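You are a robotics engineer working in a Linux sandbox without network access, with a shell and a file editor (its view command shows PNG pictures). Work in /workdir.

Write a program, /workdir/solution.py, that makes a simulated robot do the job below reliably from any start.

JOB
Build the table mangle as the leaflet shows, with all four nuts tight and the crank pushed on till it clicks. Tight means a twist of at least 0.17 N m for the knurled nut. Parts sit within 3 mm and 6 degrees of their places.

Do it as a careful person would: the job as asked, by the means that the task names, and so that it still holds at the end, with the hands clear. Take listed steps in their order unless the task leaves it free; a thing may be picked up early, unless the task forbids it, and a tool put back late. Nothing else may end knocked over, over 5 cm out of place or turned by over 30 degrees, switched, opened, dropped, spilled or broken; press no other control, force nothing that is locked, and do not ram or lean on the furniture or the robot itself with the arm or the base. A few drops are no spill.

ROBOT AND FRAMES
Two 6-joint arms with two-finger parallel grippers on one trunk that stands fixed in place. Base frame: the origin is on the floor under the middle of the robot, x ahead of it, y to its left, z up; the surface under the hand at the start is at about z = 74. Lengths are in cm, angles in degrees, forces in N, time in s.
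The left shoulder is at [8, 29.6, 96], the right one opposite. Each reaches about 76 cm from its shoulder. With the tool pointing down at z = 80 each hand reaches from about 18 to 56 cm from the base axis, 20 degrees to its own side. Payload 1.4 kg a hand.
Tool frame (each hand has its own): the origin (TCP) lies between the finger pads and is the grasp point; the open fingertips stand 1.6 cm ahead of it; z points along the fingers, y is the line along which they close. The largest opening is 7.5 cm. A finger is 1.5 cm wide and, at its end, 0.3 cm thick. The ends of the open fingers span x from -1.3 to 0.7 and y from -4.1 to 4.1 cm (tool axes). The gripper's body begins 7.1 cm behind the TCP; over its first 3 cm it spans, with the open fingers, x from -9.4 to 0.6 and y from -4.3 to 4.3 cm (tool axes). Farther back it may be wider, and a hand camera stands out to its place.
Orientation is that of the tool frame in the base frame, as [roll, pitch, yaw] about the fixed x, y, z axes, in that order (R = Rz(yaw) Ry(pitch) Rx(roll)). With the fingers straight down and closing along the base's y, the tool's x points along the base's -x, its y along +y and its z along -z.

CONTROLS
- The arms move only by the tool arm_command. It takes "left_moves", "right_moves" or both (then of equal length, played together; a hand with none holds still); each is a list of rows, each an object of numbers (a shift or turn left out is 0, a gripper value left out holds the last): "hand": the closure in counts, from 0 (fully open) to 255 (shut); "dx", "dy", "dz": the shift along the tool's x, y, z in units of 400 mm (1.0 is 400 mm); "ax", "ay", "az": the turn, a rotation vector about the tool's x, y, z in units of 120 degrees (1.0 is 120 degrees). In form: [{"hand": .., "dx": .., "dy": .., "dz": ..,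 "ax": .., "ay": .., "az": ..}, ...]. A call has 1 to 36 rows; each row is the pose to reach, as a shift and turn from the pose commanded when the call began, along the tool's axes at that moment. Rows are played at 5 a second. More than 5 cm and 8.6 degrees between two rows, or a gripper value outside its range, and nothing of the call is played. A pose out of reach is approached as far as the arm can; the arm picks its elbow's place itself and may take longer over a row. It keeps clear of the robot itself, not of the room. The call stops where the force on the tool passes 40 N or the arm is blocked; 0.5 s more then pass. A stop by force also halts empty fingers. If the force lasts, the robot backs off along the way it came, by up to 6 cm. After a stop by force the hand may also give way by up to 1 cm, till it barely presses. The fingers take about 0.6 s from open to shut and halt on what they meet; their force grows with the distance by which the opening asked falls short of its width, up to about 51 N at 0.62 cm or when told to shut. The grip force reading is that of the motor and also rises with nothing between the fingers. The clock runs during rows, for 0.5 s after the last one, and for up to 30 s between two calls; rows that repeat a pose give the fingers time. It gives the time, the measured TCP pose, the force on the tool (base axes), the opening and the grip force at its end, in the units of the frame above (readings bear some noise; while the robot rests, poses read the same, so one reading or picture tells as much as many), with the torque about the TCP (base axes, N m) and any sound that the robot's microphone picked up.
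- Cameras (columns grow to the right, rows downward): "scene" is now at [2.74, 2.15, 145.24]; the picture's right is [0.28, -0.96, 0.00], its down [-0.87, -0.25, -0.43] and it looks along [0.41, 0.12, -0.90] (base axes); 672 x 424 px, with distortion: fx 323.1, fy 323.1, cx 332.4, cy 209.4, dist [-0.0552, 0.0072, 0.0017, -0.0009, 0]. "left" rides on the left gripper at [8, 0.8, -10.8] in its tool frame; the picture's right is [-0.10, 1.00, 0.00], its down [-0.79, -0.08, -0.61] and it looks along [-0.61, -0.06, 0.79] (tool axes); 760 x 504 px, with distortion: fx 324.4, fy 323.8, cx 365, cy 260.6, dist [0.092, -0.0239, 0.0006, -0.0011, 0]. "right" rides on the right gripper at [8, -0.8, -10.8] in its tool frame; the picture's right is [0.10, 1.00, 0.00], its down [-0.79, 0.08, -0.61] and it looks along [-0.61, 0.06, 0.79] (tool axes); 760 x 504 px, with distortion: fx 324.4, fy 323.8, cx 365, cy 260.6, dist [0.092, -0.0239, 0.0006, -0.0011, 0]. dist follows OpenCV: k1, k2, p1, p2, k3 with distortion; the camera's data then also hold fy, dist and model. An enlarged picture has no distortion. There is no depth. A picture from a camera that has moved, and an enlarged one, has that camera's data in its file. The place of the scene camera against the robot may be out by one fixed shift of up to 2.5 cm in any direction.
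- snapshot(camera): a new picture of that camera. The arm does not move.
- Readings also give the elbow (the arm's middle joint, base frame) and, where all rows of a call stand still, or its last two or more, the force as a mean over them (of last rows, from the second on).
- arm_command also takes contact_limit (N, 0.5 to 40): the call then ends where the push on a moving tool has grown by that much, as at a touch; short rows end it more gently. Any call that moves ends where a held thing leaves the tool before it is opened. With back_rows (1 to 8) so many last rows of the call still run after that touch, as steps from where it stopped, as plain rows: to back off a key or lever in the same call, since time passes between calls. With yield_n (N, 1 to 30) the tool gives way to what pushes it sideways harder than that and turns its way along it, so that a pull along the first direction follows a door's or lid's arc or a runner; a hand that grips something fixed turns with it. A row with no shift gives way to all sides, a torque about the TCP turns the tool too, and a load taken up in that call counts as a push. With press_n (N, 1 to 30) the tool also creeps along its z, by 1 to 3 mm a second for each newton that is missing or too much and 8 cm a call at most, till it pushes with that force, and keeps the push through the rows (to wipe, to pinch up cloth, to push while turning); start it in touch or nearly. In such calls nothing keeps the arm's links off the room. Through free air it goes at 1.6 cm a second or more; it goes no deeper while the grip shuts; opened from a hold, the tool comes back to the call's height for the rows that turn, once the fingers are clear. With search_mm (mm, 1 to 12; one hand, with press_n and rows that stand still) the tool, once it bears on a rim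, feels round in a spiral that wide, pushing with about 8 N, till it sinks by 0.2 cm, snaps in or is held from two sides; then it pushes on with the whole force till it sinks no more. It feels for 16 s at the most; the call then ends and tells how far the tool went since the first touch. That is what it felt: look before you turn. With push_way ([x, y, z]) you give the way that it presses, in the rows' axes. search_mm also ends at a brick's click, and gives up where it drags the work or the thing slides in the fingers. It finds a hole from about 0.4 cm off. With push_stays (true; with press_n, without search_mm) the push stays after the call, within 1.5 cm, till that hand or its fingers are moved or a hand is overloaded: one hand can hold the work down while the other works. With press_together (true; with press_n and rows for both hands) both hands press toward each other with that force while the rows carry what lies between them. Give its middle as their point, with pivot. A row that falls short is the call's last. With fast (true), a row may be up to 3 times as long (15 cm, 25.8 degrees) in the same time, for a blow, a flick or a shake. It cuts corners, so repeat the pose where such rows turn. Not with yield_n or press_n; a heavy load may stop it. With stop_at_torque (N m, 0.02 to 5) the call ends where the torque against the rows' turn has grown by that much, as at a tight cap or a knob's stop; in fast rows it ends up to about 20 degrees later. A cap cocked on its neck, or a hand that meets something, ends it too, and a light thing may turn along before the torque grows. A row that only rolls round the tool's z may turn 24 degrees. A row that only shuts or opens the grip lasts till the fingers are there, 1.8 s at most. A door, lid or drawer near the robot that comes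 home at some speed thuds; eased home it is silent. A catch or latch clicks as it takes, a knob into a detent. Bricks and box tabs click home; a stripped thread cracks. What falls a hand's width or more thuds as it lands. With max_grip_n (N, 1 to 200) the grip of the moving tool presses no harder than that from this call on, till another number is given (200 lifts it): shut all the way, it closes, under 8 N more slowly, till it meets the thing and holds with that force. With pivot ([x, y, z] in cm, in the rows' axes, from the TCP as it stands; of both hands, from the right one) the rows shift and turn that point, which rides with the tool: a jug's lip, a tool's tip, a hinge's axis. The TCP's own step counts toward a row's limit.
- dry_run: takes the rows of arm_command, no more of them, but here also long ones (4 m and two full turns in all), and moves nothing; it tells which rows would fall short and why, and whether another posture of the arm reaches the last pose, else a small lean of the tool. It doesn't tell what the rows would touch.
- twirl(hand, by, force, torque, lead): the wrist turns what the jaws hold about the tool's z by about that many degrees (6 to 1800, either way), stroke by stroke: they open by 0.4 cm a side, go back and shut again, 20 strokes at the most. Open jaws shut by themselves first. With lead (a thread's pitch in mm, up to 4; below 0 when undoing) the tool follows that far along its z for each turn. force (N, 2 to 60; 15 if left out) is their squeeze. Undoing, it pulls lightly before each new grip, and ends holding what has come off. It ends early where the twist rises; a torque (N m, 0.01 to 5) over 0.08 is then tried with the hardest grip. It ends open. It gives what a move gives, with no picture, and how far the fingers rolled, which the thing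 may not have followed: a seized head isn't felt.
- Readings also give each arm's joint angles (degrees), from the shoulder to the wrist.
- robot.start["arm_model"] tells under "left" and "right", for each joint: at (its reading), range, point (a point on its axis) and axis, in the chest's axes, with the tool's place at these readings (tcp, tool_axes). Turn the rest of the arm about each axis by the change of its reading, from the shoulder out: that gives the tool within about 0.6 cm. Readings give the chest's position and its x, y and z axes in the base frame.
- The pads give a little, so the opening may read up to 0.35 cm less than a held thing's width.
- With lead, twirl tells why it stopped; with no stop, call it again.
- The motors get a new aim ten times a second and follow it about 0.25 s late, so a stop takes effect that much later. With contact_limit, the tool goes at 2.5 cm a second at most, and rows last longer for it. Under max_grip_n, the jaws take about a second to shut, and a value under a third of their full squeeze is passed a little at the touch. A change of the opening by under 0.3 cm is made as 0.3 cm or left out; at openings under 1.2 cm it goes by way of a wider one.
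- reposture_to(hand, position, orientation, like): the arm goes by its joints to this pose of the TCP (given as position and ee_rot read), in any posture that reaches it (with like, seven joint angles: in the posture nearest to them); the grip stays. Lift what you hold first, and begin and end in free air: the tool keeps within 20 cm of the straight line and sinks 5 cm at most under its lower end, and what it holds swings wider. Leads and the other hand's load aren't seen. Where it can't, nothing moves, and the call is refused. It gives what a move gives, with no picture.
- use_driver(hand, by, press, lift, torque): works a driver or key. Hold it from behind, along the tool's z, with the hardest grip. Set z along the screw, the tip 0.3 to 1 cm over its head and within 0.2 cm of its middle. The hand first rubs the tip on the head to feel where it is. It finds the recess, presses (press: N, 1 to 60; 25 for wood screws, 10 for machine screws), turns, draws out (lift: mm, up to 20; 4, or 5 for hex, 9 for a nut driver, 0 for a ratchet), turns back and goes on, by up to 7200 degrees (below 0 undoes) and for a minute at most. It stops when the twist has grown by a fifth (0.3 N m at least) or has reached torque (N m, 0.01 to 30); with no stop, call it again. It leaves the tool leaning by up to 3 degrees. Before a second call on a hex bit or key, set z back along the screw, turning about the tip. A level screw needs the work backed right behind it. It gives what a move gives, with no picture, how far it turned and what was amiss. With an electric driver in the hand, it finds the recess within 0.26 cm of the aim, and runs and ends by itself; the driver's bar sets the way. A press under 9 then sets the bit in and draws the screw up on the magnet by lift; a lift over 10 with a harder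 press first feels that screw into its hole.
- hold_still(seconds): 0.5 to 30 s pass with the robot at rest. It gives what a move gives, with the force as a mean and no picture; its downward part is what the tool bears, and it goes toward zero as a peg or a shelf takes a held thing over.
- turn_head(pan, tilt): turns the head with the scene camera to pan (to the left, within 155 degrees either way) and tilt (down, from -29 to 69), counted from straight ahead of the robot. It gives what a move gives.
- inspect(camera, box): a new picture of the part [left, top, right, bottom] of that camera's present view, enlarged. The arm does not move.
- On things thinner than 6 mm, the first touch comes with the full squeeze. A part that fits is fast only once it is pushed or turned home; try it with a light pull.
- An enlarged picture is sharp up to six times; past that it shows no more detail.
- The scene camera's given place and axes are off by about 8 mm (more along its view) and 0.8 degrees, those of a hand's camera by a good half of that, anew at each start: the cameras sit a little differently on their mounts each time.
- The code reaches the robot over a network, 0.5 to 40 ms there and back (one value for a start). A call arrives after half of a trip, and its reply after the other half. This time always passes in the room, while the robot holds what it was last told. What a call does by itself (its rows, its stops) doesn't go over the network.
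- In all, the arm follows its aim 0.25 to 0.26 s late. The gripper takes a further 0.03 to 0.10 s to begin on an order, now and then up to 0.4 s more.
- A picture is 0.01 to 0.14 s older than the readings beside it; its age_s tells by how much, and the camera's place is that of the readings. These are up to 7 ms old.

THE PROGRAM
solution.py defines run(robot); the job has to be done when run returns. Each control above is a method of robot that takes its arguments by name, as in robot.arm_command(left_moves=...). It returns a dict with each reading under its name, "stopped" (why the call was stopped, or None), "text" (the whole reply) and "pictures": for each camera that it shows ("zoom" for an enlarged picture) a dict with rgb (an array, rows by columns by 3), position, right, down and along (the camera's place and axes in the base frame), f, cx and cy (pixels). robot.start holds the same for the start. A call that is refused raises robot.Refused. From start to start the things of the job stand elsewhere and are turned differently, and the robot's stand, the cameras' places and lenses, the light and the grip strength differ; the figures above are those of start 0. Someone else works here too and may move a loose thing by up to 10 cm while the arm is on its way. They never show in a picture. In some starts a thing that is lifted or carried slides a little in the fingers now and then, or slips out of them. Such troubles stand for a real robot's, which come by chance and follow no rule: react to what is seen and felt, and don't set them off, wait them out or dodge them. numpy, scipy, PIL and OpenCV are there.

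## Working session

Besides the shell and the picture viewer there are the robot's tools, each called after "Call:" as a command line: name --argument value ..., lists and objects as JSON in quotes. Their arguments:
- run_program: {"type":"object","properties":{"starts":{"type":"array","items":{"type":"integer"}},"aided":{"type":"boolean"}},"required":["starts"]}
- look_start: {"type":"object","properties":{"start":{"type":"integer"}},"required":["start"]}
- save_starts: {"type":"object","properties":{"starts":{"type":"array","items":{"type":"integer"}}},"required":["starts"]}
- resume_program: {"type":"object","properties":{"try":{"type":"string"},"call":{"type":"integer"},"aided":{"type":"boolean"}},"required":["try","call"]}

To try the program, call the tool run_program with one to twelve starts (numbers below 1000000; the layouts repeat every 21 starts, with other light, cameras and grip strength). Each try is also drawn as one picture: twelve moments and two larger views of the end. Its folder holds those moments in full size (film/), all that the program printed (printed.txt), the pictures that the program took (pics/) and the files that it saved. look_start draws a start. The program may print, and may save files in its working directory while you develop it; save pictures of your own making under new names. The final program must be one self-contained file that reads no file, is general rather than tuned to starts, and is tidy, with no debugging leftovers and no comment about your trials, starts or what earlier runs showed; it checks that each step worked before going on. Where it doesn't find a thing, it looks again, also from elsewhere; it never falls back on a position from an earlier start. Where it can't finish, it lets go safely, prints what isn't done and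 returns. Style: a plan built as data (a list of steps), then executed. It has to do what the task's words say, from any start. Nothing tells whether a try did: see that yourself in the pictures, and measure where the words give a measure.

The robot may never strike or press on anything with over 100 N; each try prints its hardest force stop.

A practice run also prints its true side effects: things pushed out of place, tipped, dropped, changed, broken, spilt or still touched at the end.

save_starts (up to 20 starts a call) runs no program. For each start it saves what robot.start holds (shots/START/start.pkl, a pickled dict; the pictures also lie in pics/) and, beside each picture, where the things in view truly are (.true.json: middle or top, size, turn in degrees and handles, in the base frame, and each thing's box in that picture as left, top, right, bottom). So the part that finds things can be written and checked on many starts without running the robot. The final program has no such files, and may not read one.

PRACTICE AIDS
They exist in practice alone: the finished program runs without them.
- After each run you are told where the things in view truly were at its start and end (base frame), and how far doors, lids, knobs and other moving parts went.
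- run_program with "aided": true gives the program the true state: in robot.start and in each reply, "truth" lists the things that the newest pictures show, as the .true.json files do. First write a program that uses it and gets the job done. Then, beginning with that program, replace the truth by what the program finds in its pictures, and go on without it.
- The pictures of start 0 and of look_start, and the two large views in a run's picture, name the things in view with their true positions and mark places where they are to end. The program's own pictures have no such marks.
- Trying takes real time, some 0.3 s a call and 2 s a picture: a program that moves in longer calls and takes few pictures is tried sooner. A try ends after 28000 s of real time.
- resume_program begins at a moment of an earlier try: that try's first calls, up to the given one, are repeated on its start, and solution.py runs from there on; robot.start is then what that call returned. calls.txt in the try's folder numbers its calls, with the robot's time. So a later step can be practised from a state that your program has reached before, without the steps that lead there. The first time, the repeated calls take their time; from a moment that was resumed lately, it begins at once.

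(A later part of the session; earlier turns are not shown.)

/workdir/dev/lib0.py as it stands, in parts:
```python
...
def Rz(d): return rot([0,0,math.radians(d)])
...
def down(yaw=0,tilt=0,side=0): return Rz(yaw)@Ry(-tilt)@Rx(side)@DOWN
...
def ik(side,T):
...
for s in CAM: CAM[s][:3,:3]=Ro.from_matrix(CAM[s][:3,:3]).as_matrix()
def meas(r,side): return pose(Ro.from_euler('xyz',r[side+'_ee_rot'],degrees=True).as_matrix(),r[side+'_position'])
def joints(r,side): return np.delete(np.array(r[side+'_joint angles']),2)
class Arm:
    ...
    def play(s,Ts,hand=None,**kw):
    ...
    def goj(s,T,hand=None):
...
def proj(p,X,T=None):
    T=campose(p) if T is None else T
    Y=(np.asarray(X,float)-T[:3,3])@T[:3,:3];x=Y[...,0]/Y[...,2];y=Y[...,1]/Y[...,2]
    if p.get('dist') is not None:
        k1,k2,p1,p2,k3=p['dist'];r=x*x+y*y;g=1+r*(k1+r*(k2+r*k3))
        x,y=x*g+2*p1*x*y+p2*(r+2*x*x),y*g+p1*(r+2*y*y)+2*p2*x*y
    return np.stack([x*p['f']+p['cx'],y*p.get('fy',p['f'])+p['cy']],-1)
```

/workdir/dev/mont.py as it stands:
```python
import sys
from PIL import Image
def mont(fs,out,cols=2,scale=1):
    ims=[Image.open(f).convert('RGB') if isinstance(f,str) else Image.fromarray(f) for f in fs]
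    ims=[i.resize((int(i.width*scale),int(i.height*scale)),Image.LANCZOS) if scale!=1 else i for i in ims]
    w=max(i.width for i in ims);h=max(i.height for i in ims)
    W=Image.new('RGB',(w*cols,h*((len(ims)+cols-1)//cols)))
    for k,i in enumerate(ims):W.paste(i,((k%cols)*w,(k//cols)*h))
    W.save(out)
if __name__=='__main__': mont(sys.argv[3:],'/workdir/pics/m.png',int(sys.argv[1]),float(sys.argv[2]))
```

View /workdir/pics/m.png

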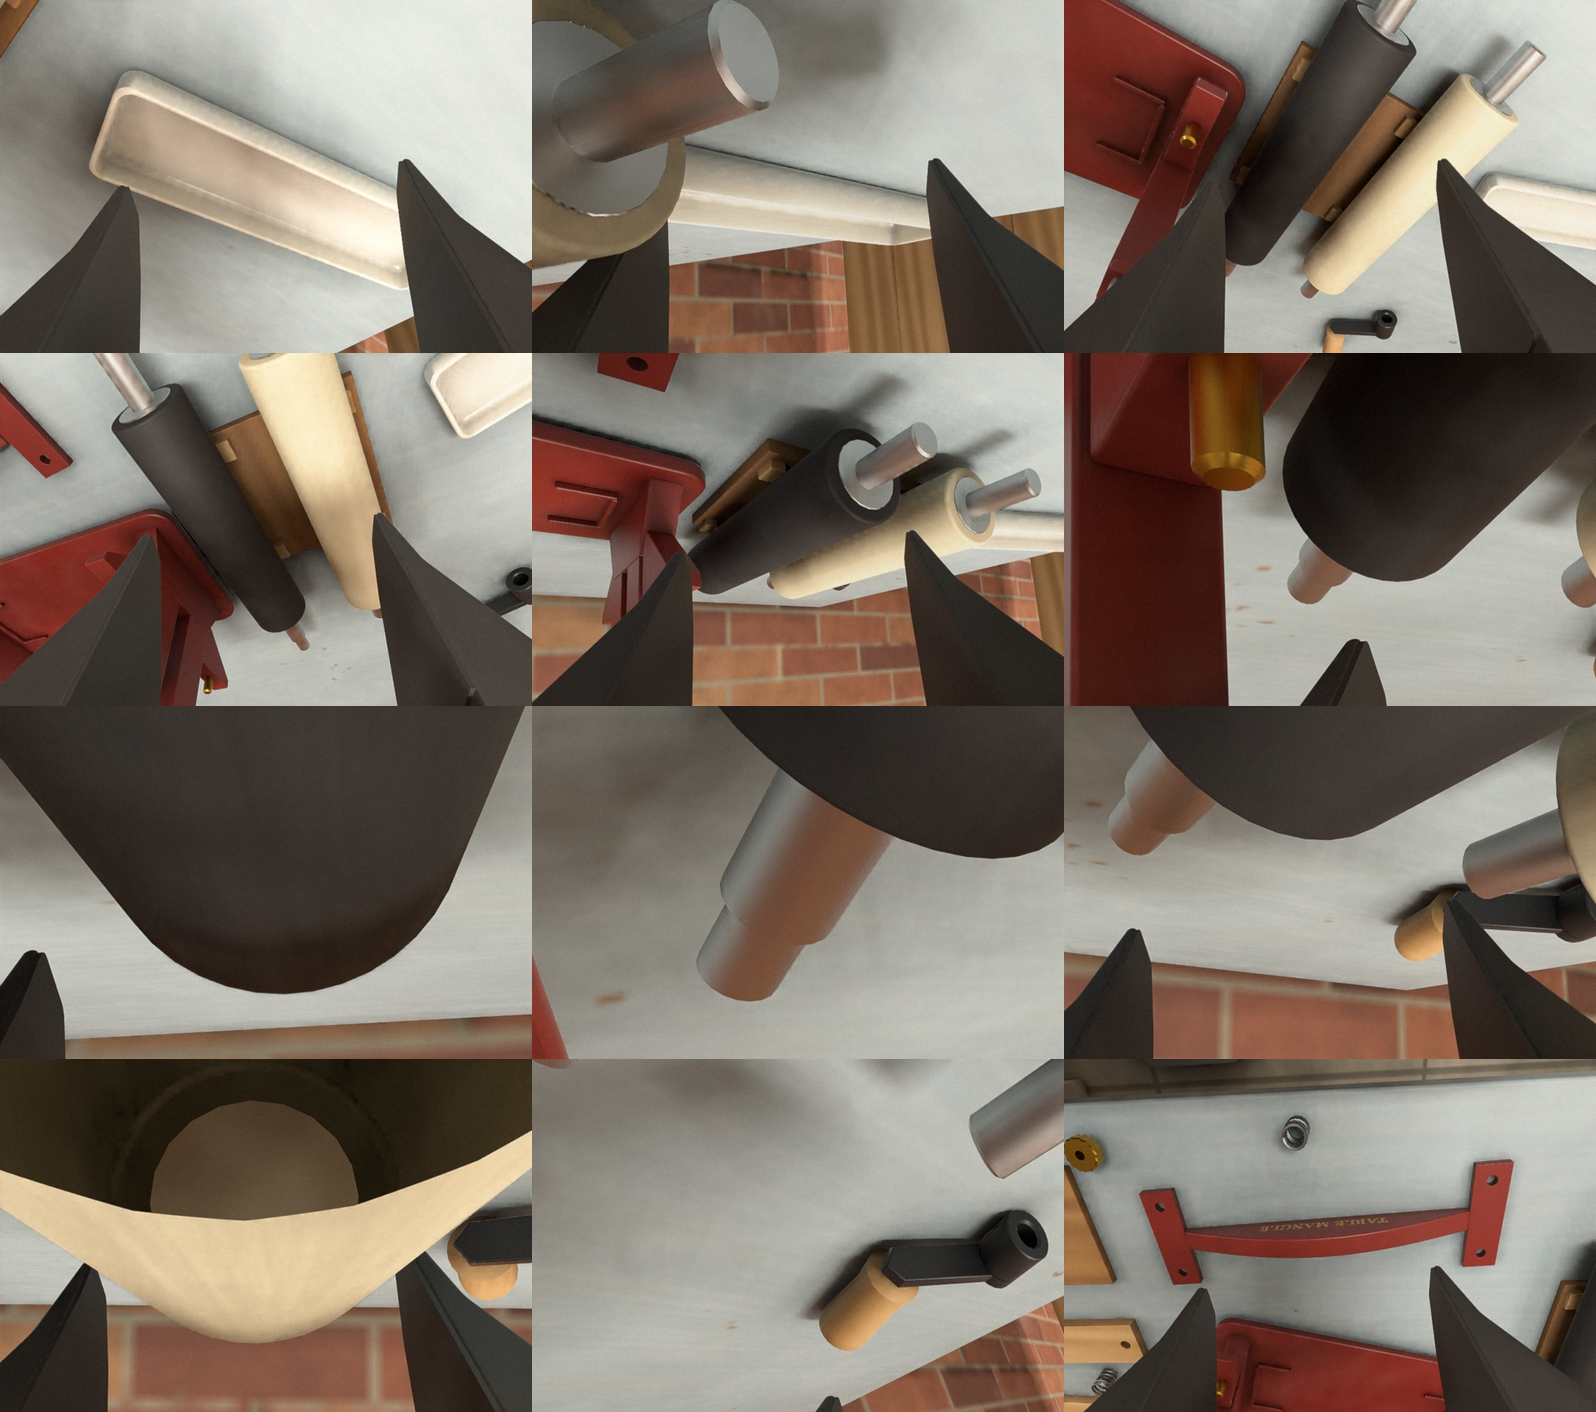

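```bash
cd /workdir
cat > dev/geo.py <<'EOF'
import math
import cv2
import numpy as np
from scipy.spatial.transform import Rotation

# ---------------------------------------------------------------- poses

def unit(v):
    v = np.asarray(v, float)
    return v / np.maximum(np.linalg.norm(v, axis=-1, keepdims=True), 1e-12)


def rot(v):
    return cv2.Rodrigues(np.array(v, float))[0]


def rvec(R):
    return Rotation.from_matrix(R[:3, :3]).as_rotvec()


def pose(R=None, p=(0, 0, 0)):
    T = np.eye(4)
    if R is not None:
        T[:3, :3] = R[:3, :3]
    T[:3, 3] = p
    return T


def shift(x=0., y=0., z=0.):
    return pose(None, (x, y, z))


def turn_x(deg):
    return pose(rot([math.radians(deg), 0, 0]))


def turn_y(deg):
    return pose(rot([0, math.radians(deg), 0]))


def turn_z(deg):
    return pose(rot([0, 0, math.radians(deg)]))


def inv(T):
    return pose(T[:3, :3].T, -T[:3, :3].T @ T[:3, 3])


def apply(T, X):
    return np.asarray(X, float) @ T[:3, :3].T + T[:3, 3]


def twist(v):
    """Pose from a shift (cm) and a rotation vector (rad)."""
    return pose(rot(v[3:6]), v[:3])


def untwist(T):
    return np.r_[T[:3, 3], rvec(T)]


def gap(A, B):
    """Distance (cm) and angle (degrees) between two poses."""
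    cosine = (np.sum(A[:3, :3] * B[:3, :3]) - 1) / 2
    return float(np.linalg.norm(A[:3, 3] - B[:3, 3])), math.degrees(math.acos(min(1., max(-1., cosine))))


def heading(v):
    return math.degrees(math.atan2(v[1], v[0]))


def wrap(deg):
    return (deg + 180) % 360 - 180


# ---------------------------------------------------------------- shapes

class Solid:
    """Convex body spanned between two polygons with the same number of corners."""

    def __init__(self, a, b, tag='', drawn=True):
        a, b = np.asarray(a, float), np.asarray(b, float)
        n = len(a)
        self.tag, self.drawn, self.corners = tag, drawn, np.vstack([a, b])
        a1, b1 = np.roll(a, -1, 0), np.roll(b, -1, 0)
        normals = unit(np.vstack([np.cross(b1 - a, b - a1), np.cross(a, a1).sum(0), np.cross(b, b1).sum(0)]))
        points = np.vstack([(a + a1 + b + b1) / 4, a.mean(0), b.mean(0)])
        normals *= np.sign(((points - self.corners.mean(0)) * normals).sum(1))[:, None]
        self.planes = np.c_[normals, -(self.corners @ normals.T).max(0)]
        k = np.arange(n)
        self.edges = np.vstack([np.c_[k, (k + 1) % n, k, k * 0 + n],
                                np.c_[k + n, (k + 1) % n + n, k, k * 0 + n + 1],
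                                np.c_[k, k + n, k, (k - 1) % n]])

    def moved(self, T):
        a, b = np.split(apply(T, self.corners), 2)
        return Solid(a, b, self.tag, self.drawn)


def section(outline, axis, at):
    return np.insert(np.asarray(outline, float), axis, at, axis=1)


def prism(outline, axis, lo, hi, tag='', drawn=True):
    return Solid(section(outline, axis, lo), section(outline, axis, hi), tag, drawn)


def rectangle(u0, u1, v0, v1):
    return np.array([(u0, v0), (u1, v0), (u1, v1), (u0, v1)], float)


def box(x0, x1, y0, y1, z0, z1, tag='', drawn=True):
    return prism(rectangle(x0, x1, y0, y1), 2, z0, z1, tag, drawn)


def circle(r, centre=(0, 0), n=32):
    a = np.arange(n) * 2 * np.pi / n
    return np.c_[np.cos(a), np.sin(a)] * r + centre


def rounded(hu, hv, r):
    a = np.radians([q * 90 + k * 15 for q in range(4) for k in range(7)])
    signs = np.repeat([(1, 1), (-1, 1), (-1, -1), (1, -1)], 7, axis=0)
    return signs * (hu - r, hv - r) + np.c_[np.cos(a), np.sin(a)] * r


def cone(axis, centre, r0, r1, lo, hi, tag='', n=32):
    return Solid(section(circle(r0, centre, n), axis, lo), section(circle(r1, centre, n), axis, hi), tag)


def rod(axis, centre, r, lo, hi, tag='', bevel=(0, 0), n=32):
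    """Cylinder along an axis as a list of solids, with chamfers at its ends."""
    s = np.sign(hi - lo)
    a, b = lo + s * bevel[0], hi - s * bevel[1]
    out = [cone(axis, centre, r, r, a, b, tag, n)]
    if bevel[0]:
        out.append(cone(axis, centre, r - bevel[0], r, lo, a, tag, n))
    if bevel[1]:
        out.append(cone(axis, centre, r, r - bevel[1], b, hi, tag, n))
    return out


def ring(outline, axis, at):
    points = section(outline, axis, at)
    return np.vstack([points, points[:1]])


class Shape:
    """Union of solids with sample points on its edges; wires are extra lines such as the rims of holes."""

    def __init__(self, solids, wires=(), spacing=0.25, layout=None):
        self.solids = solids
        self.planes = np.vstack([s.planes for s in solids])
        self.first = np.cumsum([0] + [len(s.planes) for s in solids[:-1]])
        self.corners = np.vstack([s.corners for s in solids])
        self.centres = np.array([s.corners.mean(0) for s in solids])
        self.radii = np.array([np.linalg.norm(s.corners - c, axis=1).max() for s, c in zip(solids, self.centres)])
        self.lo, self.hi = self.corners.min(0), self.corners.max(0)
        self.centre = (self.lo + self.hi) / 2
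        self.radius = np.linalg.norm(self.corners - self.centre, axis=1).max()
        segments = [np.hstack([s.corners[s.edges[:, 0]], s.corners[s.edges[:, 1]],
                               s.planes[s.edges[:, 2], :3], s.planes[s.edges[:, 3], :3]]) for s in solids if s.drawn]
        segments += [np.hstack([w[:-1], w[1:], np.zeros((len(w) - 1, 6))]) for w in wires]
        tags = [s.tag for s in solids if s.drawn] + ['wire'] * len(wires)
        tags = np.repeat(tags, [len(s) for s in segments])
        segments = np.vstack(segments) if segments else np.zeros((0, 12))
        a, b, n1, n2 = np.split(segments, 4, axis=1)
        if layout is None:
            length = np.linalg.norm(b - a, axis=1)
            marks = np.arange(spacing / 2, length.sum(), spacing)
            index = np.searchsorted(np.cumsum(length), marks)
            long = np.nonzero(length > 1.5 * spacing)[0]
            counts = np.round(length[long] / spacing).astype(int)
            short = length[index] <= 1.5 * spacing
            along = np.r_[1 - (np.cumsum(length)[index] - marks)[short] / length[index[short]],
                          np.concatenate([(np.arange(c) + 0.5) / c for c in counts] + [[]])]
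            index = np.r_[index[short], np.repeat(long, counts)]
            keep = self._exposed(a[index] + along[:, None] * (b - a)[index], unit(b - a)[index], n1[index], n2[index])
            layout = index[keep], along[keep]
        self.layout = index, along = layout
        self.points = a[index] + along[:, None] * (b - a)[index]
        self.tangents, self.n1, self.n2, self.tags = unit(b - a)[index], n1[index], n2[index], tags[index]
        self.wire = ~self.n1.any(1)
        self.smooth = (self.n1 * self.n2).sum(1) > 0.93

    def _exposed(self, points, tangents, n1, n2):
        """Edge samples that are neither buried nor on a flat seam between two solids."""
        keep = np.ones(len(points), bool)
        smooth = (n1 * n2).sum(1) > 0.93
        keep[smooth] = self.distance(points[smooth] + 0.004 * n1[smooth]) > 0
        sharp = np.nonzero(n1.any(1) & ~smooth)[0]
        u, v = n1[sharp], np.cross(tangents[sharp], n1[sharp])
        filled = sum(self.distance(points[sharp] + 0.02 * (math.cos(a) * u + math.sin(a) * v)) < 0
                     for a in (np.arange(24) + 0.5) * np.pi / 12)
        keep[sharp] = (np.abs(filled - 12) > 1) & (filled < 23)
        return keep

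    def distance(self, X):
        """Lower bound of the distance from points to the shape, negative inside."""
        if not len(X):
            return np.zeros(0)
        return np.maximum.reduceat(X @ self.planes[:, :3].T + self.planes[:, 3], self.first, axis=1).min(1)

    def blocks(self, X, eye, grow=-0.015):
        """Which of the points are hidden from the eye by this shape."""
        hidden = np.zeros(len(X), bool)
        ray = eye - X
        reach = (ray * ray).sum(1)
        for solid, centre, radius in zip(self.solids, self.centres, self.radii):
            t = np.clip(((centre - X) * ray).sum(1) / reach, 0, 1)
            near = np.nonzero((np.linalg.norm(X + t[:, None] * ray - centre, axis=1) < radius + abs(grow)) & ~hidden)[0]
            if len(near):
                d = X[near] @ solid.planes[:, :3].T + solid.planes[:, 3] - grow
                rate = ray[near] @ solid.planes[:, :3].T
                rate[rate == 0] = 1e-12
                t = -d / rate
                hidden[near] = np.where(rate < 0, t, 0).max(1).clip(0) < np.where(rate > 0, t, 1).min(1).clip(None, 1)
        return hidden

    def outline(self, eye):
        """Indices of the edge samples in sight of the eye, and which of them lie on a silhouette."""
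        view = eye - self.points
        f1, f2 = (view * self.n1).sum(1) > 0, (view * self.n2).sum(1) > 0
        index = np.nonzero(self.wire | (f1 != f2) | (f1 & f2 & ~self.smooth))[0]
        index = index[~self.blocks(self.points[index], eye)]
        return index, (f1 != f2)[index]


# ---------------------------------------------------------------- pictures

class View:
    """A picture without lens distortion and the pose of its camera."""

    def __init__(self, picture, T=None):
        self.rgb = np.ascontiguousarray(picture['rgb'])
        self.f, self.c = float(picture['f']), np.array([picture['cx'], picture['cy']], float)
        self.size = np.array(self.rgb.shape[1::-1])
        self.valid = np.ones(self.rgb.shape[:2], np.uint8)
        if picture.get('dist') is not None:
            K = np.array([[self.f, 0, self.c[0]], [0, picture.get('fy', self.f), self.c[1]], [0, 0, 1]])
            straight = np.array([[self.f, 0, self.c[0]], [0, self.f, self.c[1]], [0, 0, 1]])
            maps = cv2.initUndistortRectifyMap(K, np.array(picture['dist'], float), None, straight,
                                               tuple(map(int, self.size)), cv2.CV_32FC1)
            self.rgb = cv2.remap(self.rgb, *maps, cv2.INTER_LINEAR, borderMode=cv2.BORDER_REPLICATE)
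            self.valid = cv2.remap(self.valid, *maps, cv2.INTER_NEAREST)
        axes = np.array([picture['right'], picture['down'], picture['along']], float).T
        self.T = pose(Rotation.from_matrix(axes).as_matrix(), picture['position']) if T is None else T
        self._smoothed = {}

    def pixels(self, Y):
        """Pixels of points given in the camera's frame."""
        return Y[..., :2] / np.maximum(Y[..., 2:], 0.3) * self.f + self.c

    def project(self, X):
        return self.pixels(apply(inv(self.T), X))

    def inside(self, uv, border=2):
        ok = ((uv >= border) & (uv < self.size - 1 - border)).all(-1)
        ij = np.clip(uv, 0, self.size - 1).astype(int)
        return ok & (self.valid[ij[..., 1], ij[..., 0]] > 0)

    def on_plane(self, uv, z):
        """Where the rays of pixels meet the level plane at height z."""
        uv = np.asarray(uv, float)
        ray = np.concatenate([(uv - self.c) / self.f, np.ones(uv.shape[:-1] + (1,))], -1) @ self.T[:3, :3].T
        return self.T[:3, 3] + ray * ((z - self.T[2, 3]) / np.minimum(ray[..., 2:], -1e-3))

    def tones(self, blur):
        """Log brightness and two log colour ratios, smoothed."""
        if blur not in self._smoothed:
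            log = np.log(cv2.GaussianBlur(self.rgb.astype(np.float32), (0, 0), blur) + 14)
            mix = np.array([[0.35, 0.45, 0.2], [1.1, -1.1, 0], [0.45, 0.45, -0.9]], np.float32)
            self._smoothed[blur] = log @ mix.T
        return self._smoothed[blur]

    def mask(self, shape, T):
        """Silhouette of a shape at the pose T."""
        out = np.zeros(self.rgb.shape[:2], np.uint8)
        M = inv(self.T) @ T
        for solid in shape.solids:
            Y = apply(M, solid.corners)
            if Y[:, 2].max() > 0.5:
                cv2.fillConvexPoly(out, cv2.convexHull(np.round(self.pixels(Y) * 8).astype(np.int32)), 1, shift=3)
        return out


def sample(image, uv):
    uv = uv.astype(np.float32)
    return cv2.remap(image, uv[..., 0], uv[..., 1], cv2.INTER_LINEAR, borderMode=cv2.BORDER_REPLICATE)


class Trace:
    """The edges of a shape in one view, each with the image edges found across it."""

    def __init__(self, view, shape, T, reach, cover=(), most=500):
        M = inv(view.T) @ T
        index, contour = shape.outline(inv(M)[:3, 3])
        Y = apply(M, shape.points[index])
        uv = view.pixels(Y)
        step = view.pixels(Y + 0.05 * shape.tangents[index] @ M[:3, :3].T) - uv
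        ok = (Y[:, 2] > 2) & view.inside(uv) & (np.linalg.norm(step, axis=1) * Y[:, 2] > 0.01 * view.f)
        for other, U, grow in cover:
            k = np.nonzero(ok)[0]
            ok[k] = ~other.blocks(apply(inv(U) @ T, shape.points[index[k]]), apply(inv(U), view.T[:3, 3]), grow)
        k = np.nonzero(ok)[0]
        if len(k) > most:
            k = k[np.linspace(0, len(k) - 1, most).astype(int)]
        self.view, self.index, self.contour, self.uv = view, index[k], contour[k], uv[k]
        self.points, self.n = shape.points[self.index], len(k)
        if not self.n:
            return
        along = unit(step[k])
        self.normal = along[:, ::-1] * (1, -1)
        self.scale = view.f / np.median(Y[k, 2])
        pitch = max(1., reach * self.scale / 24)
        half = max(3, int(reach * self.scale / pitch) + 2)
        offsets = np.arange(-half, half + 1) * pitch
        grid = self.uv[:, None] + offsets[None, :, None] * self.normal[:, None]
        image = view.tones(0.9 if pitch < 1.6 else 1.8 if pitch < 3.2 else 3.5)
        profile = sum(sample(image, grid + s * 2.2 * pitch * along[:, None]) for s in (-1, 0, 1)) / 3
        slope = np.linalg.norm(profile[:, 2:] - profile[:, :-2], axis=2)
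        a, b, c = slope[:, :-2], slope[:, 1:-1], slope[:, 2:]
        peak = np.where((b > a) & (b >= c), b, 0)
        best = np.argsort(-peak, axis=1)[:, :5]
        fraction = 0.5 * (a - c) / np.minimum(a - 2 * b + c, -1e-6)
        self.found = offsets[2:-2][best] + pitch * np.take_along_axis(fraction, best, 1).clip(-0.5, 0.5)
        strength = np.take_along_axis(peak, best, 1)
        self.strength = strength ** 2 / (strength ** 2 + 0.12 ** 2)

    def offsets(self, M, points=None):
        """How far each sample lies across its edge when the shape is at M in the camera's frame."""
        Y = apply(M, self.points if points is None else points)
        return ((self.view.pixels(Y) - self.uv) * self.normal).sum(1), Y

    def match(self, offsets, sigma):
        """Soft assignment: residual (pixels) and weight of each sample."""
        residual = self.found - offsets[:, None]
        w = self.strength * np.exp(-0.5 * (residual / sigma) ** 2)
        total = w.sum(1)
        return (w * residual).sum(1) / (total + 1e-9), total / (total + 0.12)

    def jacobian(self, M, Y):
        """Change of the offsets with a small motion of the shape in its own frame."""
        g = np.c_[self.normal, -(self.normal * Y[:, :2]).sum(1) / Y[:, 2]] * (self.view.f / Y[:, 2:]) @ M[:3, :3]
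        return np.c_[g, np.cross(self.points, g)]

    def support(self, M, sigma):
        """For each sample, how well an image edge bears it out (0 to 1)."""
        residual = self.found - self.offsets(M)[0][:, None]
        return (self.strength * np.exp(-0.5 * (residual / sigma) ** 2)).max(1)


def fit_pose(views, shape, T, reaches, prior=None, cover=(), most=500):
    """Slides the shape's edges onto the image edges. prior is (pose, 6x6 information in the shape's frame)."""
    anchor, stiffness = prior if prior else (T, np.diag([0.1] * 3 + [10.] * 3))
    information = stiffness
    for reach in reaches:
        traces = [t for t in (Trace(v, shape, T, reach, cover, most) for v in views) if t.n > 5]
        for width in (0.6, 0.45, 0.35, 0.25, 0.2):
            information, pull = stiffness.copy(), stiffness @ untwist(inv(T) @ anchor)
            for t in traces:
                M = inv(t.view.T) @ T
                offsets, Y = t.offsets(M)
                sigma = max(1., width * reach * t.scale)
                residual, weight = t.match(offsets, sigma)
                weight = weight * min(1., 40 / t.n) / sigma ** 2
                J = t.jacobian(M, Y)
                information += J.T @ (J * weight[:, None])
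                pull += J.T @ (weight * residual)
            T = T @ twist(np.linalg.solve(information, pull))
    return T, information


def edge_score(views, shape, T, tolerance, cover=(), most=500):
    """Mean support of the shape's visible edges, silhouettes counting double, and their number."""
    total = count = 0.
    for view in views:
        t = Trace(view, shape, T, 2.5 * tolerance, cover, most)
        if t.n:
            w = 0.5 + 0.5 * t.contour
            total += w @ t.support(inv(view.T) @ T, max(1., tolerance * t.scale))
            count += w.sum()
    return total / max(count, 1e-9), count
EOF
cat > dev/dbg.py <<'EOF'
from geo import *
import json,pickle,glob,os
from PIL import Image
from mont import mont
np.set_printoptions(precision=3,suppress=True,linewidth=170)
def load(png):
    p=json.load(open(png[:-4]+'.json'));p['rgb']=np.array(Image.open(png).convert('RGB'));return p
def draw(v,items,scale=1,img=None,col=(0,255,0),cover=()):
    img=cv2.resize(v.rgb,None,fx=scale,fy=scale,interpolation=cv2.INTER_CUBIC) if img is None else img
    for sh,T in items:
        t=Trace(v,sh,T,0.1,cover,5000)
        for u,c in zip(t.uv,t.contour):
            cv2.circle(img,tuple(np.round(((u+.5)*scale-.5)*16).astype(int)),12,col if c else (0,255,255),-1,cv2.LINE_AA,4)
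    return img
def pnp(v,X,uv,T0):
    from scipy.optimize import least_squares
    f=lambda d:(v.project(apply(T0@twist(d),X))-np.array(uv,float)).ravel()
    r=least_squares(lambda d:np.r_[f(d),d*[1,1,1,10,10,10]*0.3],np.zeros(6));return T0@twist(r.x)
def fit_dims(make,P,free,views,Ts,reaches=(.3,.2,.1,.06),cover=None,spacing=.2,pw=3.,verbose=True,posew=None):
    """make(P)->(solids,wires); views[i] sees shape at Ts[i] (all poses free)"""
    P=dict(P);P0=dict(P);Ts=list(Ts);n=len(free);T0=list(Ts)
    for reach in reaches:
        sh=Shape(*make(P),spacing=spacing)
        D=[]
        for k in free:
            Q=dict(P);Q[k]+=0.01;D.append((Shape(*make(Q),layout=sh.layout).points-sh.points)/0.01)
        D=np.array(D).reshape(n,len(sh.points),3)
        tr=[Trace(v,sh,T,reach,cover[i] if cover else (),1500) for i,(v,T) in enumerate(zip(views,Ts))]
        d=np.zeros(n)
        for width in (.6,.45,.35,.25,.2,.2):
            N=n+6*len(views);H=np.eye(N)*1.;g=np.zeros(N)
            H[:n,:n]=np.eye(n)*pw*10;g[:n]=pw*10*np.array([P0[k]-P[k] for k in free])-pw*10*d
            for i,t in enumerate(tr):
                sl=slice(n+6*i,n+6*i+6)
                if posew is not None: H[sl,sl]+=np.diag(posew);g[sl]+=posew*untwist(inv(Ts[i])@T0[i])
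                if t.n<5: continue
                M=inv(t.view.T)@Ts[i];pts=t.points+np.tensordot(d,D[:,t.index],1)
                o,Y=t.offsets(M,pts);s=max(1,width*reach*t.scale);r,w=t.match(o,s);w=w/s**2*(.3+.7*t.contour)
                Jp=t.jacobian(M,Y);Jd=np.einsum('kij,ij->ik',D[:,t.index],Jp[:,:3])
                J=np.c_[Jd,Jp];ix=np.r_[np.arange(n),n+6*i+np.arange(6)]
                H[np.ix_(ix,ix)]+=J.T@(J*w[:,None]);g[ix]+=J.T@(w*r)
            x=np.linalg.solve(H,g);d+=x[:n]
            Ts=[T@twist(x[n+6*i:n+6*i+6]) for i,T in enumerate(Ts)]
        for k,e in zip(free,d):P[k]+=e
    sd=np.sqrt(np.diag(np.linalg.inv(H)))[:n]
    if verbose: print(' '.join(f'{k}={P[k]:.3f}({s:.3f})' for k,s in zip(free,sd)))
    return P,Ts
EOF
cat > dev/m1.py <<'EOF'
from dbg import *
def frame(P):
    g=type('o',(),P);S=[prism(rounded(15,g.bw,g.br),2,0,g.bh,'base')]
    for sx in(1,-1):
        x0,x1=sx*(g.cx-g.ct),sx*(g.cx+g.ct)
        S.append(prism([(-g.fw,g.bh),(g.fw,g.bh),(g.po,g.fh),(-g.po,g.fh)],0,x0,x1,'foot'))
        S.append(box(sx*g.gx,sx*(g.gx+.3),-g.gy,g.gy,g.bh,g.bh+g.gh,'guide'))
        for sy in(1,-1):
            m=np.array([sy,1])
            S.append(prism(np.array([(g.pi,g.fh),(g.po,g.fh),(g.po,g.ph-g.oc),(g.po-g.oc2,g.ph),(g.pi+g.ic2,g.ph),(g.pi,g.ph-g.ic)])*m,0,x0,x1,'post'))
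            S+=rod(2,(sx*g.cx,sy*g.sy),g.sr,g.ph,g.sh,'spacer')
            S+=rod(2,(sx*g.cx,sy*g.sy),g.tr,g.sh,21.4,'stud',(0,g.tb))
            S.append(prism(np.array([(g.po,g.kb),(9.4,g.kh-g.ke),(9.4,g.kh),(g.po,g.kh)])*m,0,sx*(g.cx-g.kt),sx*(g.cx+g.kt),'bracket'))
            S+=rod(2,(sx*g.cx,sy*g.qy),g.qr,g.kh,g.qh,'peg',(0,g.qb))
            S.append(box(sx*g.g0,sx*(g.gx+.3),sy*g.gy,sy*(g.gy+.3),g.bh,g.bh+g.gh,'guide'))
    return S,[]
P=dict(bw=7,br=2,bh=1,cx=12.6,ct=1,fw=6,fh=6,po=4,pi=.9,ph=17,oc=.5,oc2=.5,ic=1,ic2=.5,sy=2.7,sr=.6,sh=19.4,tr=.3,tb=.1,kb=5,kh=9.5,ke=.8,kt=.8,qy=7,qr=.35,qh=11,qb=.1,gx=10.2,g0=7,gy=2.9,gh=.4)
if __name__=='__main__':
    sh=Shape(*frame(P));T=shift(45.2,33.2,74)@turn_z(-92)
    fs=sorted(glob.glob('../runs/005_start8/pics/*zoom.png'));V=[View(load(f)) for f in fs]
    mont([draw(v,[(sh,T)]) for v in V],'../pics/m.png',2,1)
EOF
cd dev; time python3 m1.py
```

```text
real	0m2.324s
user	0m2.541s
sys	0m0.190s
```

View /workdir/pics/m.png

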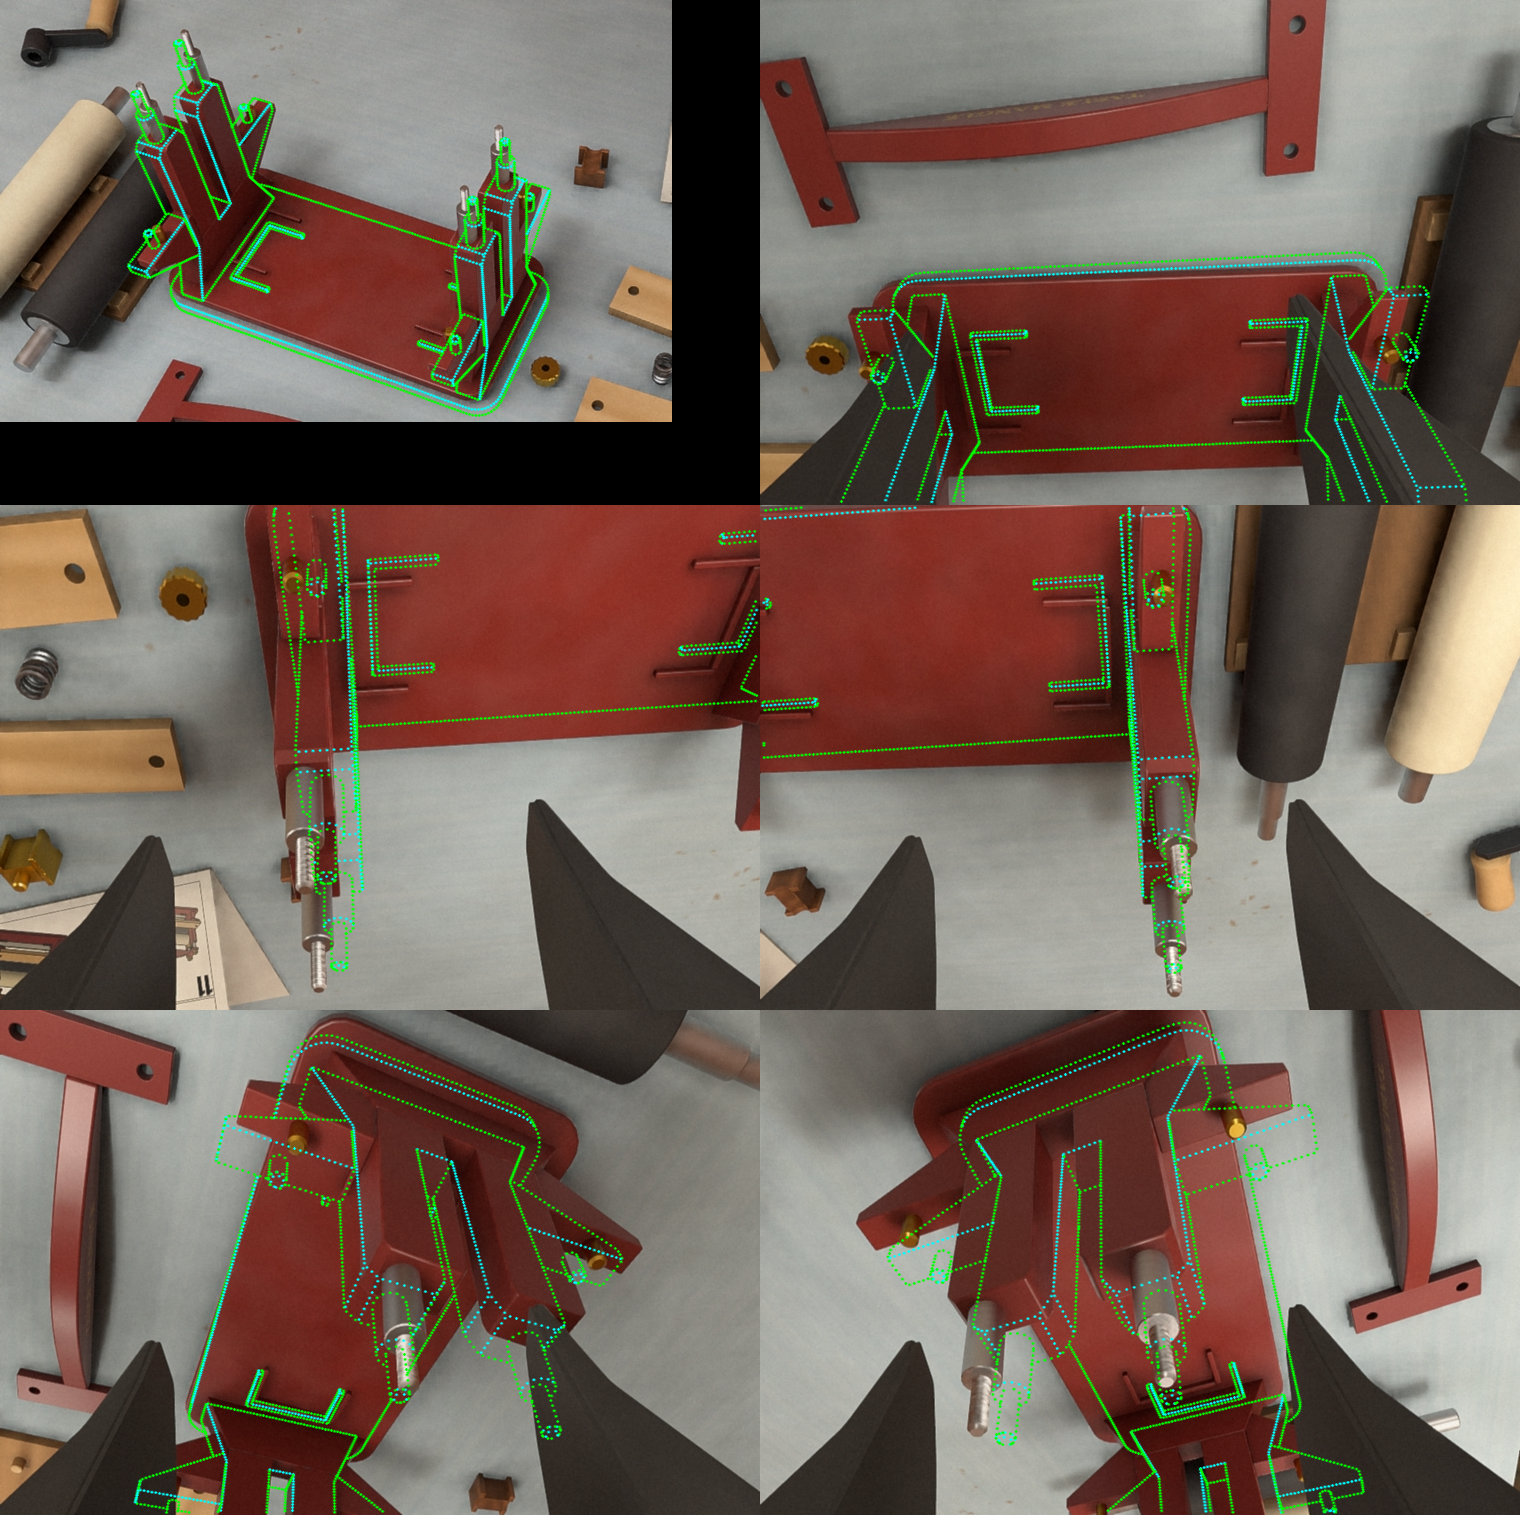

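```bash
cd /workdir/dev; cat > m2.py <<'EOF'
from m1 import *
sh=Shape(*frame(P));T=shift(45.2,33.2,74)@turn_z(-92)
fs=sorted(glob.glob('../runs/005_start8/pics/*zoom.png'));V=[View(load(f)) for f in fs]
Ts=[]
import time
for v in V:
    t0=time.time();U,_=fit_pose([v],sh,T,(2,1.5,1,.7,.5,.3));Ts.append(U)
    d=untwist(inv(v.T)@U@inv(T)@v.T);print(d[:3],np.degrees(d[3:]),edge_score([v],sh,U,.1),time.time()-t0)
for it in range(2):
    P,Ts=fit_dims(frame,P,list(P),V,Ts,(.8,.6,.4,.3,.2,.15) if it==0 else (.3,.15,.1))
sh=Shape(*frame(P))
mont([draw(v,[(sh,U)]) for v,U in zip(V,Ts)][0:6],'../pics/m.png',2,1)
pickle.dump((P,Ts),open('frame0.pkl','wb'))
EOF
time python3 m2.py
```

```text
[-0.149  3.122  3.342] [ 2.855 -0.425  0.905] (np.float64(0.4461647486957864), np.float64(414.5)) 0.07759666442871094
[ 7.295 -5.142 -0.445] [ -8.247 -10.347  -0.624] (np.float64(0.3056186783671478), np.float64(414.5)) 0.07854819297790527
[ 0.453 -1.715 -1.652] [-4.742 -2.623 -0.428] (np.float64(0.6338164349221528), np.float64(430.5)) 0.08198690414428711
[ 0.039 -1.856 -2.373] [-5.149 -0.321  1.935] (np.float64(0.622826343644429), np.float64(418.5)) 0.08422541618347168
[ 0.962 -1.279 -1.03 ] [-1.131 -0.874  1.309] (np.float64(0.37233213757763867), np.float64(416.5)) 0.08589935302734375
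[ 0.158 -0.605 -1.178] [ 0.403 -2.218 -0.163] (np.float64(0.39080193503594574), np.float64(424.0)) 0.08623814582824707
bw=7.427(0.004) br=1.936(0.019) bh=1.060(0.013) cx=12.584(0.004) ct=0.976(0.002) fw=6.159(0.008) fh=5.225(0.020) po=3.994(0.003) pi=0.868(0.003) ph=15.848(0.016) oc=0.458(0.019) oc2=0.285(0.011) ic=0.692(0.050) ic2=0.203(0.010) sy=2.922(0.003) sr=0.650(0.002) sh=18.954(0.017) tr=0.289(0.003) tb=0.446(0.023) kb=3.296(0.025) kh=8.010(0.014) ke=0.650(0.018) kt=0.792(0.003) qy=7.027(0.005) qr=0.378(0.003) qh=9.526(0.019) qb=0.125(0.012) gx=10.187(0.005) g0=7.068(0.010) gy=2.890(0.003) gh=0.378(0.008)
bw=7.435(0.004) br=2.066(0.017) bh=0.865(0.014) cx=12.547(0.004) ct=0.969(0.002) fw=6.159(0.007) fh=5.044(0.021) po=3.984(0.003) pi=0.865(0.003) ph=15.657(0.018) oc=0.452(0.020) oc2=0.285(0.011) ic=0.652(0.055) ic2=0.191(0.010) sy=2.912(0.003) sr=0.647(0.002) sh=18.767(0.019) tr=0.289(0.003) tb=0.655(0.031) kb=3.091(0.026) kh=7.822(0.016) ke=0.581(0.018) kt=0.790(0.003) qy=7.009(0.005) qr=0.371(0.003) qh=9.205(0.018) qb=-0.020(0.006) gx=10.168(0.005) g0=7.068(0.011) gy=2.884(0.003) gh=0.394(0.008)
real	0m8.674s
user	0m12.617s
sys	0m0.414s
```

View /workdir/pics/m.png

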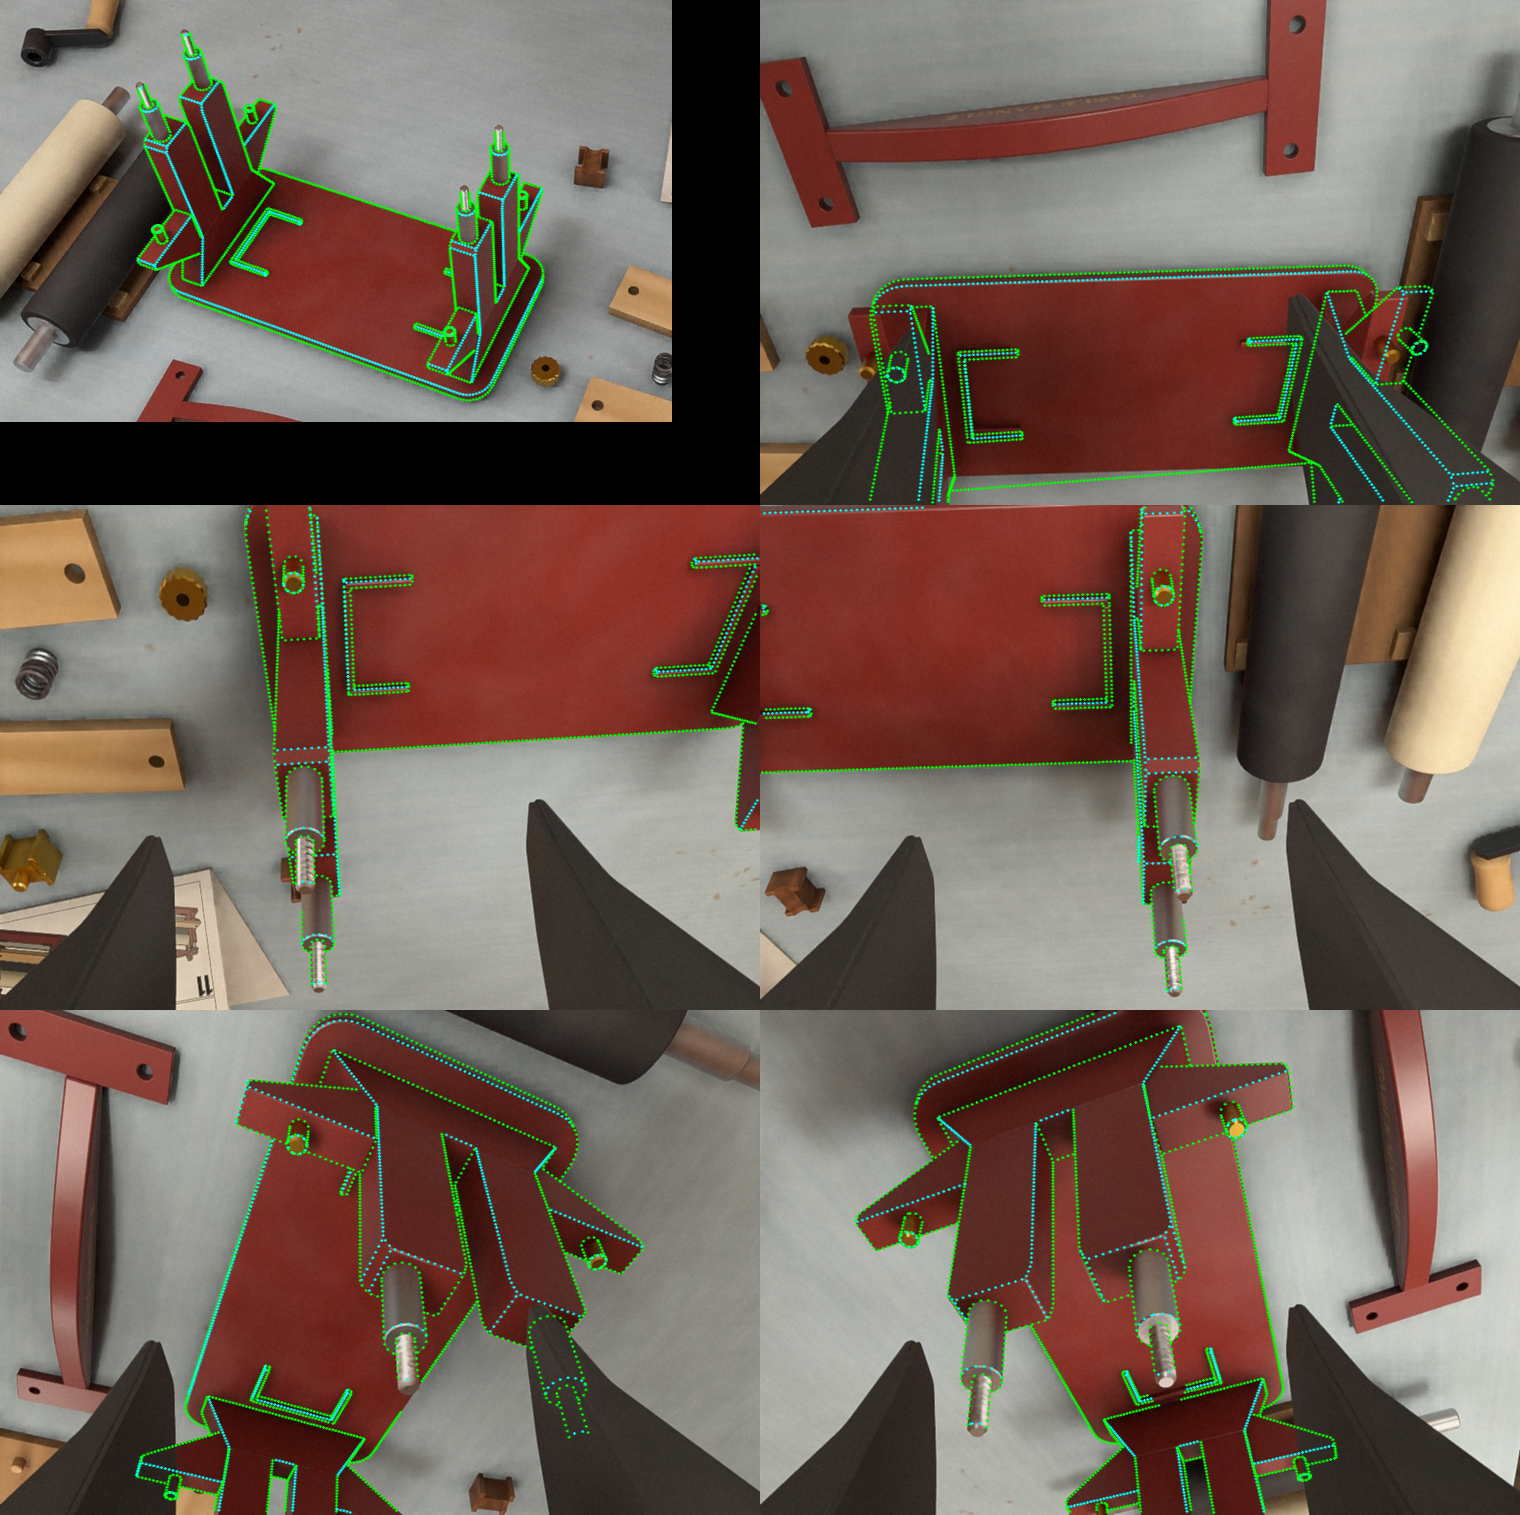

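```bash
cd /workdir; cat > solution.py <<'EOF'
import sys,os; sys.path.insert(0,'/workdir/dev')
from lib0 import *
def run(robot):
    log=open('log.txt','w')
    def P(*a): print(*a,file=log,flush=True)
    L=Arm(robot,'left');R=Arm(robot,'right');A={'left':L,'right':R}
    out=[]
    R.goj(pose(down(10),[28,-25,98]));L.goj(pose(down(10),[24,36,99]))
    for side,a in A.items():
        for h in (0,100,170,215,255,0):
            a.play([a.C]*3,hand=h)
            r=robot.inspect(camera=side,box=[60,100,665,501]);out.append(('own',side,h,r));P(side,h,r[side+'_width'],r[side+'_finger_force'])
    R.goj(pose(down(-100),np.array([6,-30,99])+Rz(-100)@[20,0,0]))
    robot.turn_head(pan=10,tilt=35)
    p=robot.snapshot(camera='scene')['pictures']['scene']
    for Rm,pos in ((down(-70,75),(36,-2,122)),(down(-70,75)@Rz(90),(36,-2,122)),(down(-70,75)@Rz(-90),(36,-2,122)),(down(-70,75)@Rz(45),(36,-2,122)),(down(-70,75)@Rz(-45),(36,-2,122)),(down(-100,125),(28,0,135)),(down(-60,40),(34,0,108))):
        T=pose(Rm,pos);q,m=ik('left',T);P(q,m)
        if m<4: continue
        L.goj(T);u=proj(p,(L.T@[-2,0,-9,1])[:3])
        r=robot.inspect(camera='scene',box=[max(0,int(u[0]-190)),max(0,int(u[1]-120)),int(u[0]+190),min(424,int(u[1]+120))]);out.append(('scene','left',0,r))
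    pickle.dump(out,open('out.pkl','wb'))
EOF
```

```text
(no output)
```

Call:
run_program --starts '[10]'

```text
start 10: the program crashed; ended at 5 s after 4 calls; force stops 0; side effects: none; picture: runs/007_start10/film.png
truly, at the start (base frame, cm): mangle frame middle [63.1, 18.2, 84.7], turned 178.0 degrees; drip pan middle [38.1, 58.0, 75.0], turned -32.0 degrees; drive roller middle [53.5, 33.3, 77.4], turned 87.0 degrees; top roller middle [52.5, 42.1, 77.4], turned -93.0 degrees; wooden bearing middle [52.2, -28.3, 75.1], turned -23.0 degrees; brass bearing middle [40.0, -15.8, 76.1], turned -79.0 degrees; coil spring middle [49.2, -0.4, 75.3], turned 148.0 degrees; feed board middle [45.0, -22.1, 74.6], turned -90.0 degrees; wooden bearing middle [51.5, -7.0, 75.1], turned -132.0 degrees; brass bearing middle [40.8, -29.6, 75.5], turned 17.0 degrees; coil spring middle [42.5, 1.9, 75.3], turned -91.0 degrees; feed board middle [58.5, -22.0, 74.6], turned -90.0 degrees; top rail middle [34.2, 14.6, 75.9], turned -92.0 degrees; knurled nut middle [43.0, 9.5, 74.8], turned -31.0 degrees; knurled nut middle [51.3, -18.1, 74.8], turned 56.0 degrees; knurled nut middle [33.8, -4.8, 74.8], turned 52.0 degrees
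truly, at the end (base frame, cm): mangle frame middle [63.1, 18.2, 84.7], turned 178.0 degrees; drip pan middle [38.1, 58.0, 75.0], turned -32.0 degrees; drive roller middle [53.5, 33.3, 77.4], turned 87.0 degrees; top roller middle [52.5, 42.1, 77.4], turned -93.0 degrees; wooden bearing middle [52.2, -28.3, 75.1], turned -23.0 degrees; brass bearing middle [40.0, -15.8, 76.1], turned -79.0 degrees; coil spring middle [49.2, -0.4, 75.3], turned 148.0 degrees; feed board middle [45.0, -22.1, 74.6], turned -90.0 degrees; wooden bearing middle [51.5, -7.0, 75.1], turned -132.0 degrees; brass bearing middle [40.8, -29.6, 75.5], turned 17.0 degrees; coil spring middle [42.5, 1.9, 75.3], turned -91.0 degrees; feed board middle [58.5, -22.0, 74.6], turned -90.0 degrees; top rail middle [34.2, 14.6, 75.9], turned -92.0 degrees; knurled nut middle [43.0, 9.5, 74.8], turned -31.0 degrees; knurled nut middle [51.3, -18.1, 74.8], turned 56.0 degrees; knurled nut middle [33.8, -4.8, 74.8], turned 52.0 degrees
Traceback (most recent call last):
  File "solution.py", line 12, in run
    r=robot.inspect(camera=side,box=[60,100,665,501]);out.append(('own',side,h,r));P(side,h,r[side+'_width'],r[side+'_finger_force'])
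                                                                                            ~^^^^^^^^^^^^^^^
KeyError: 'left_width'
```

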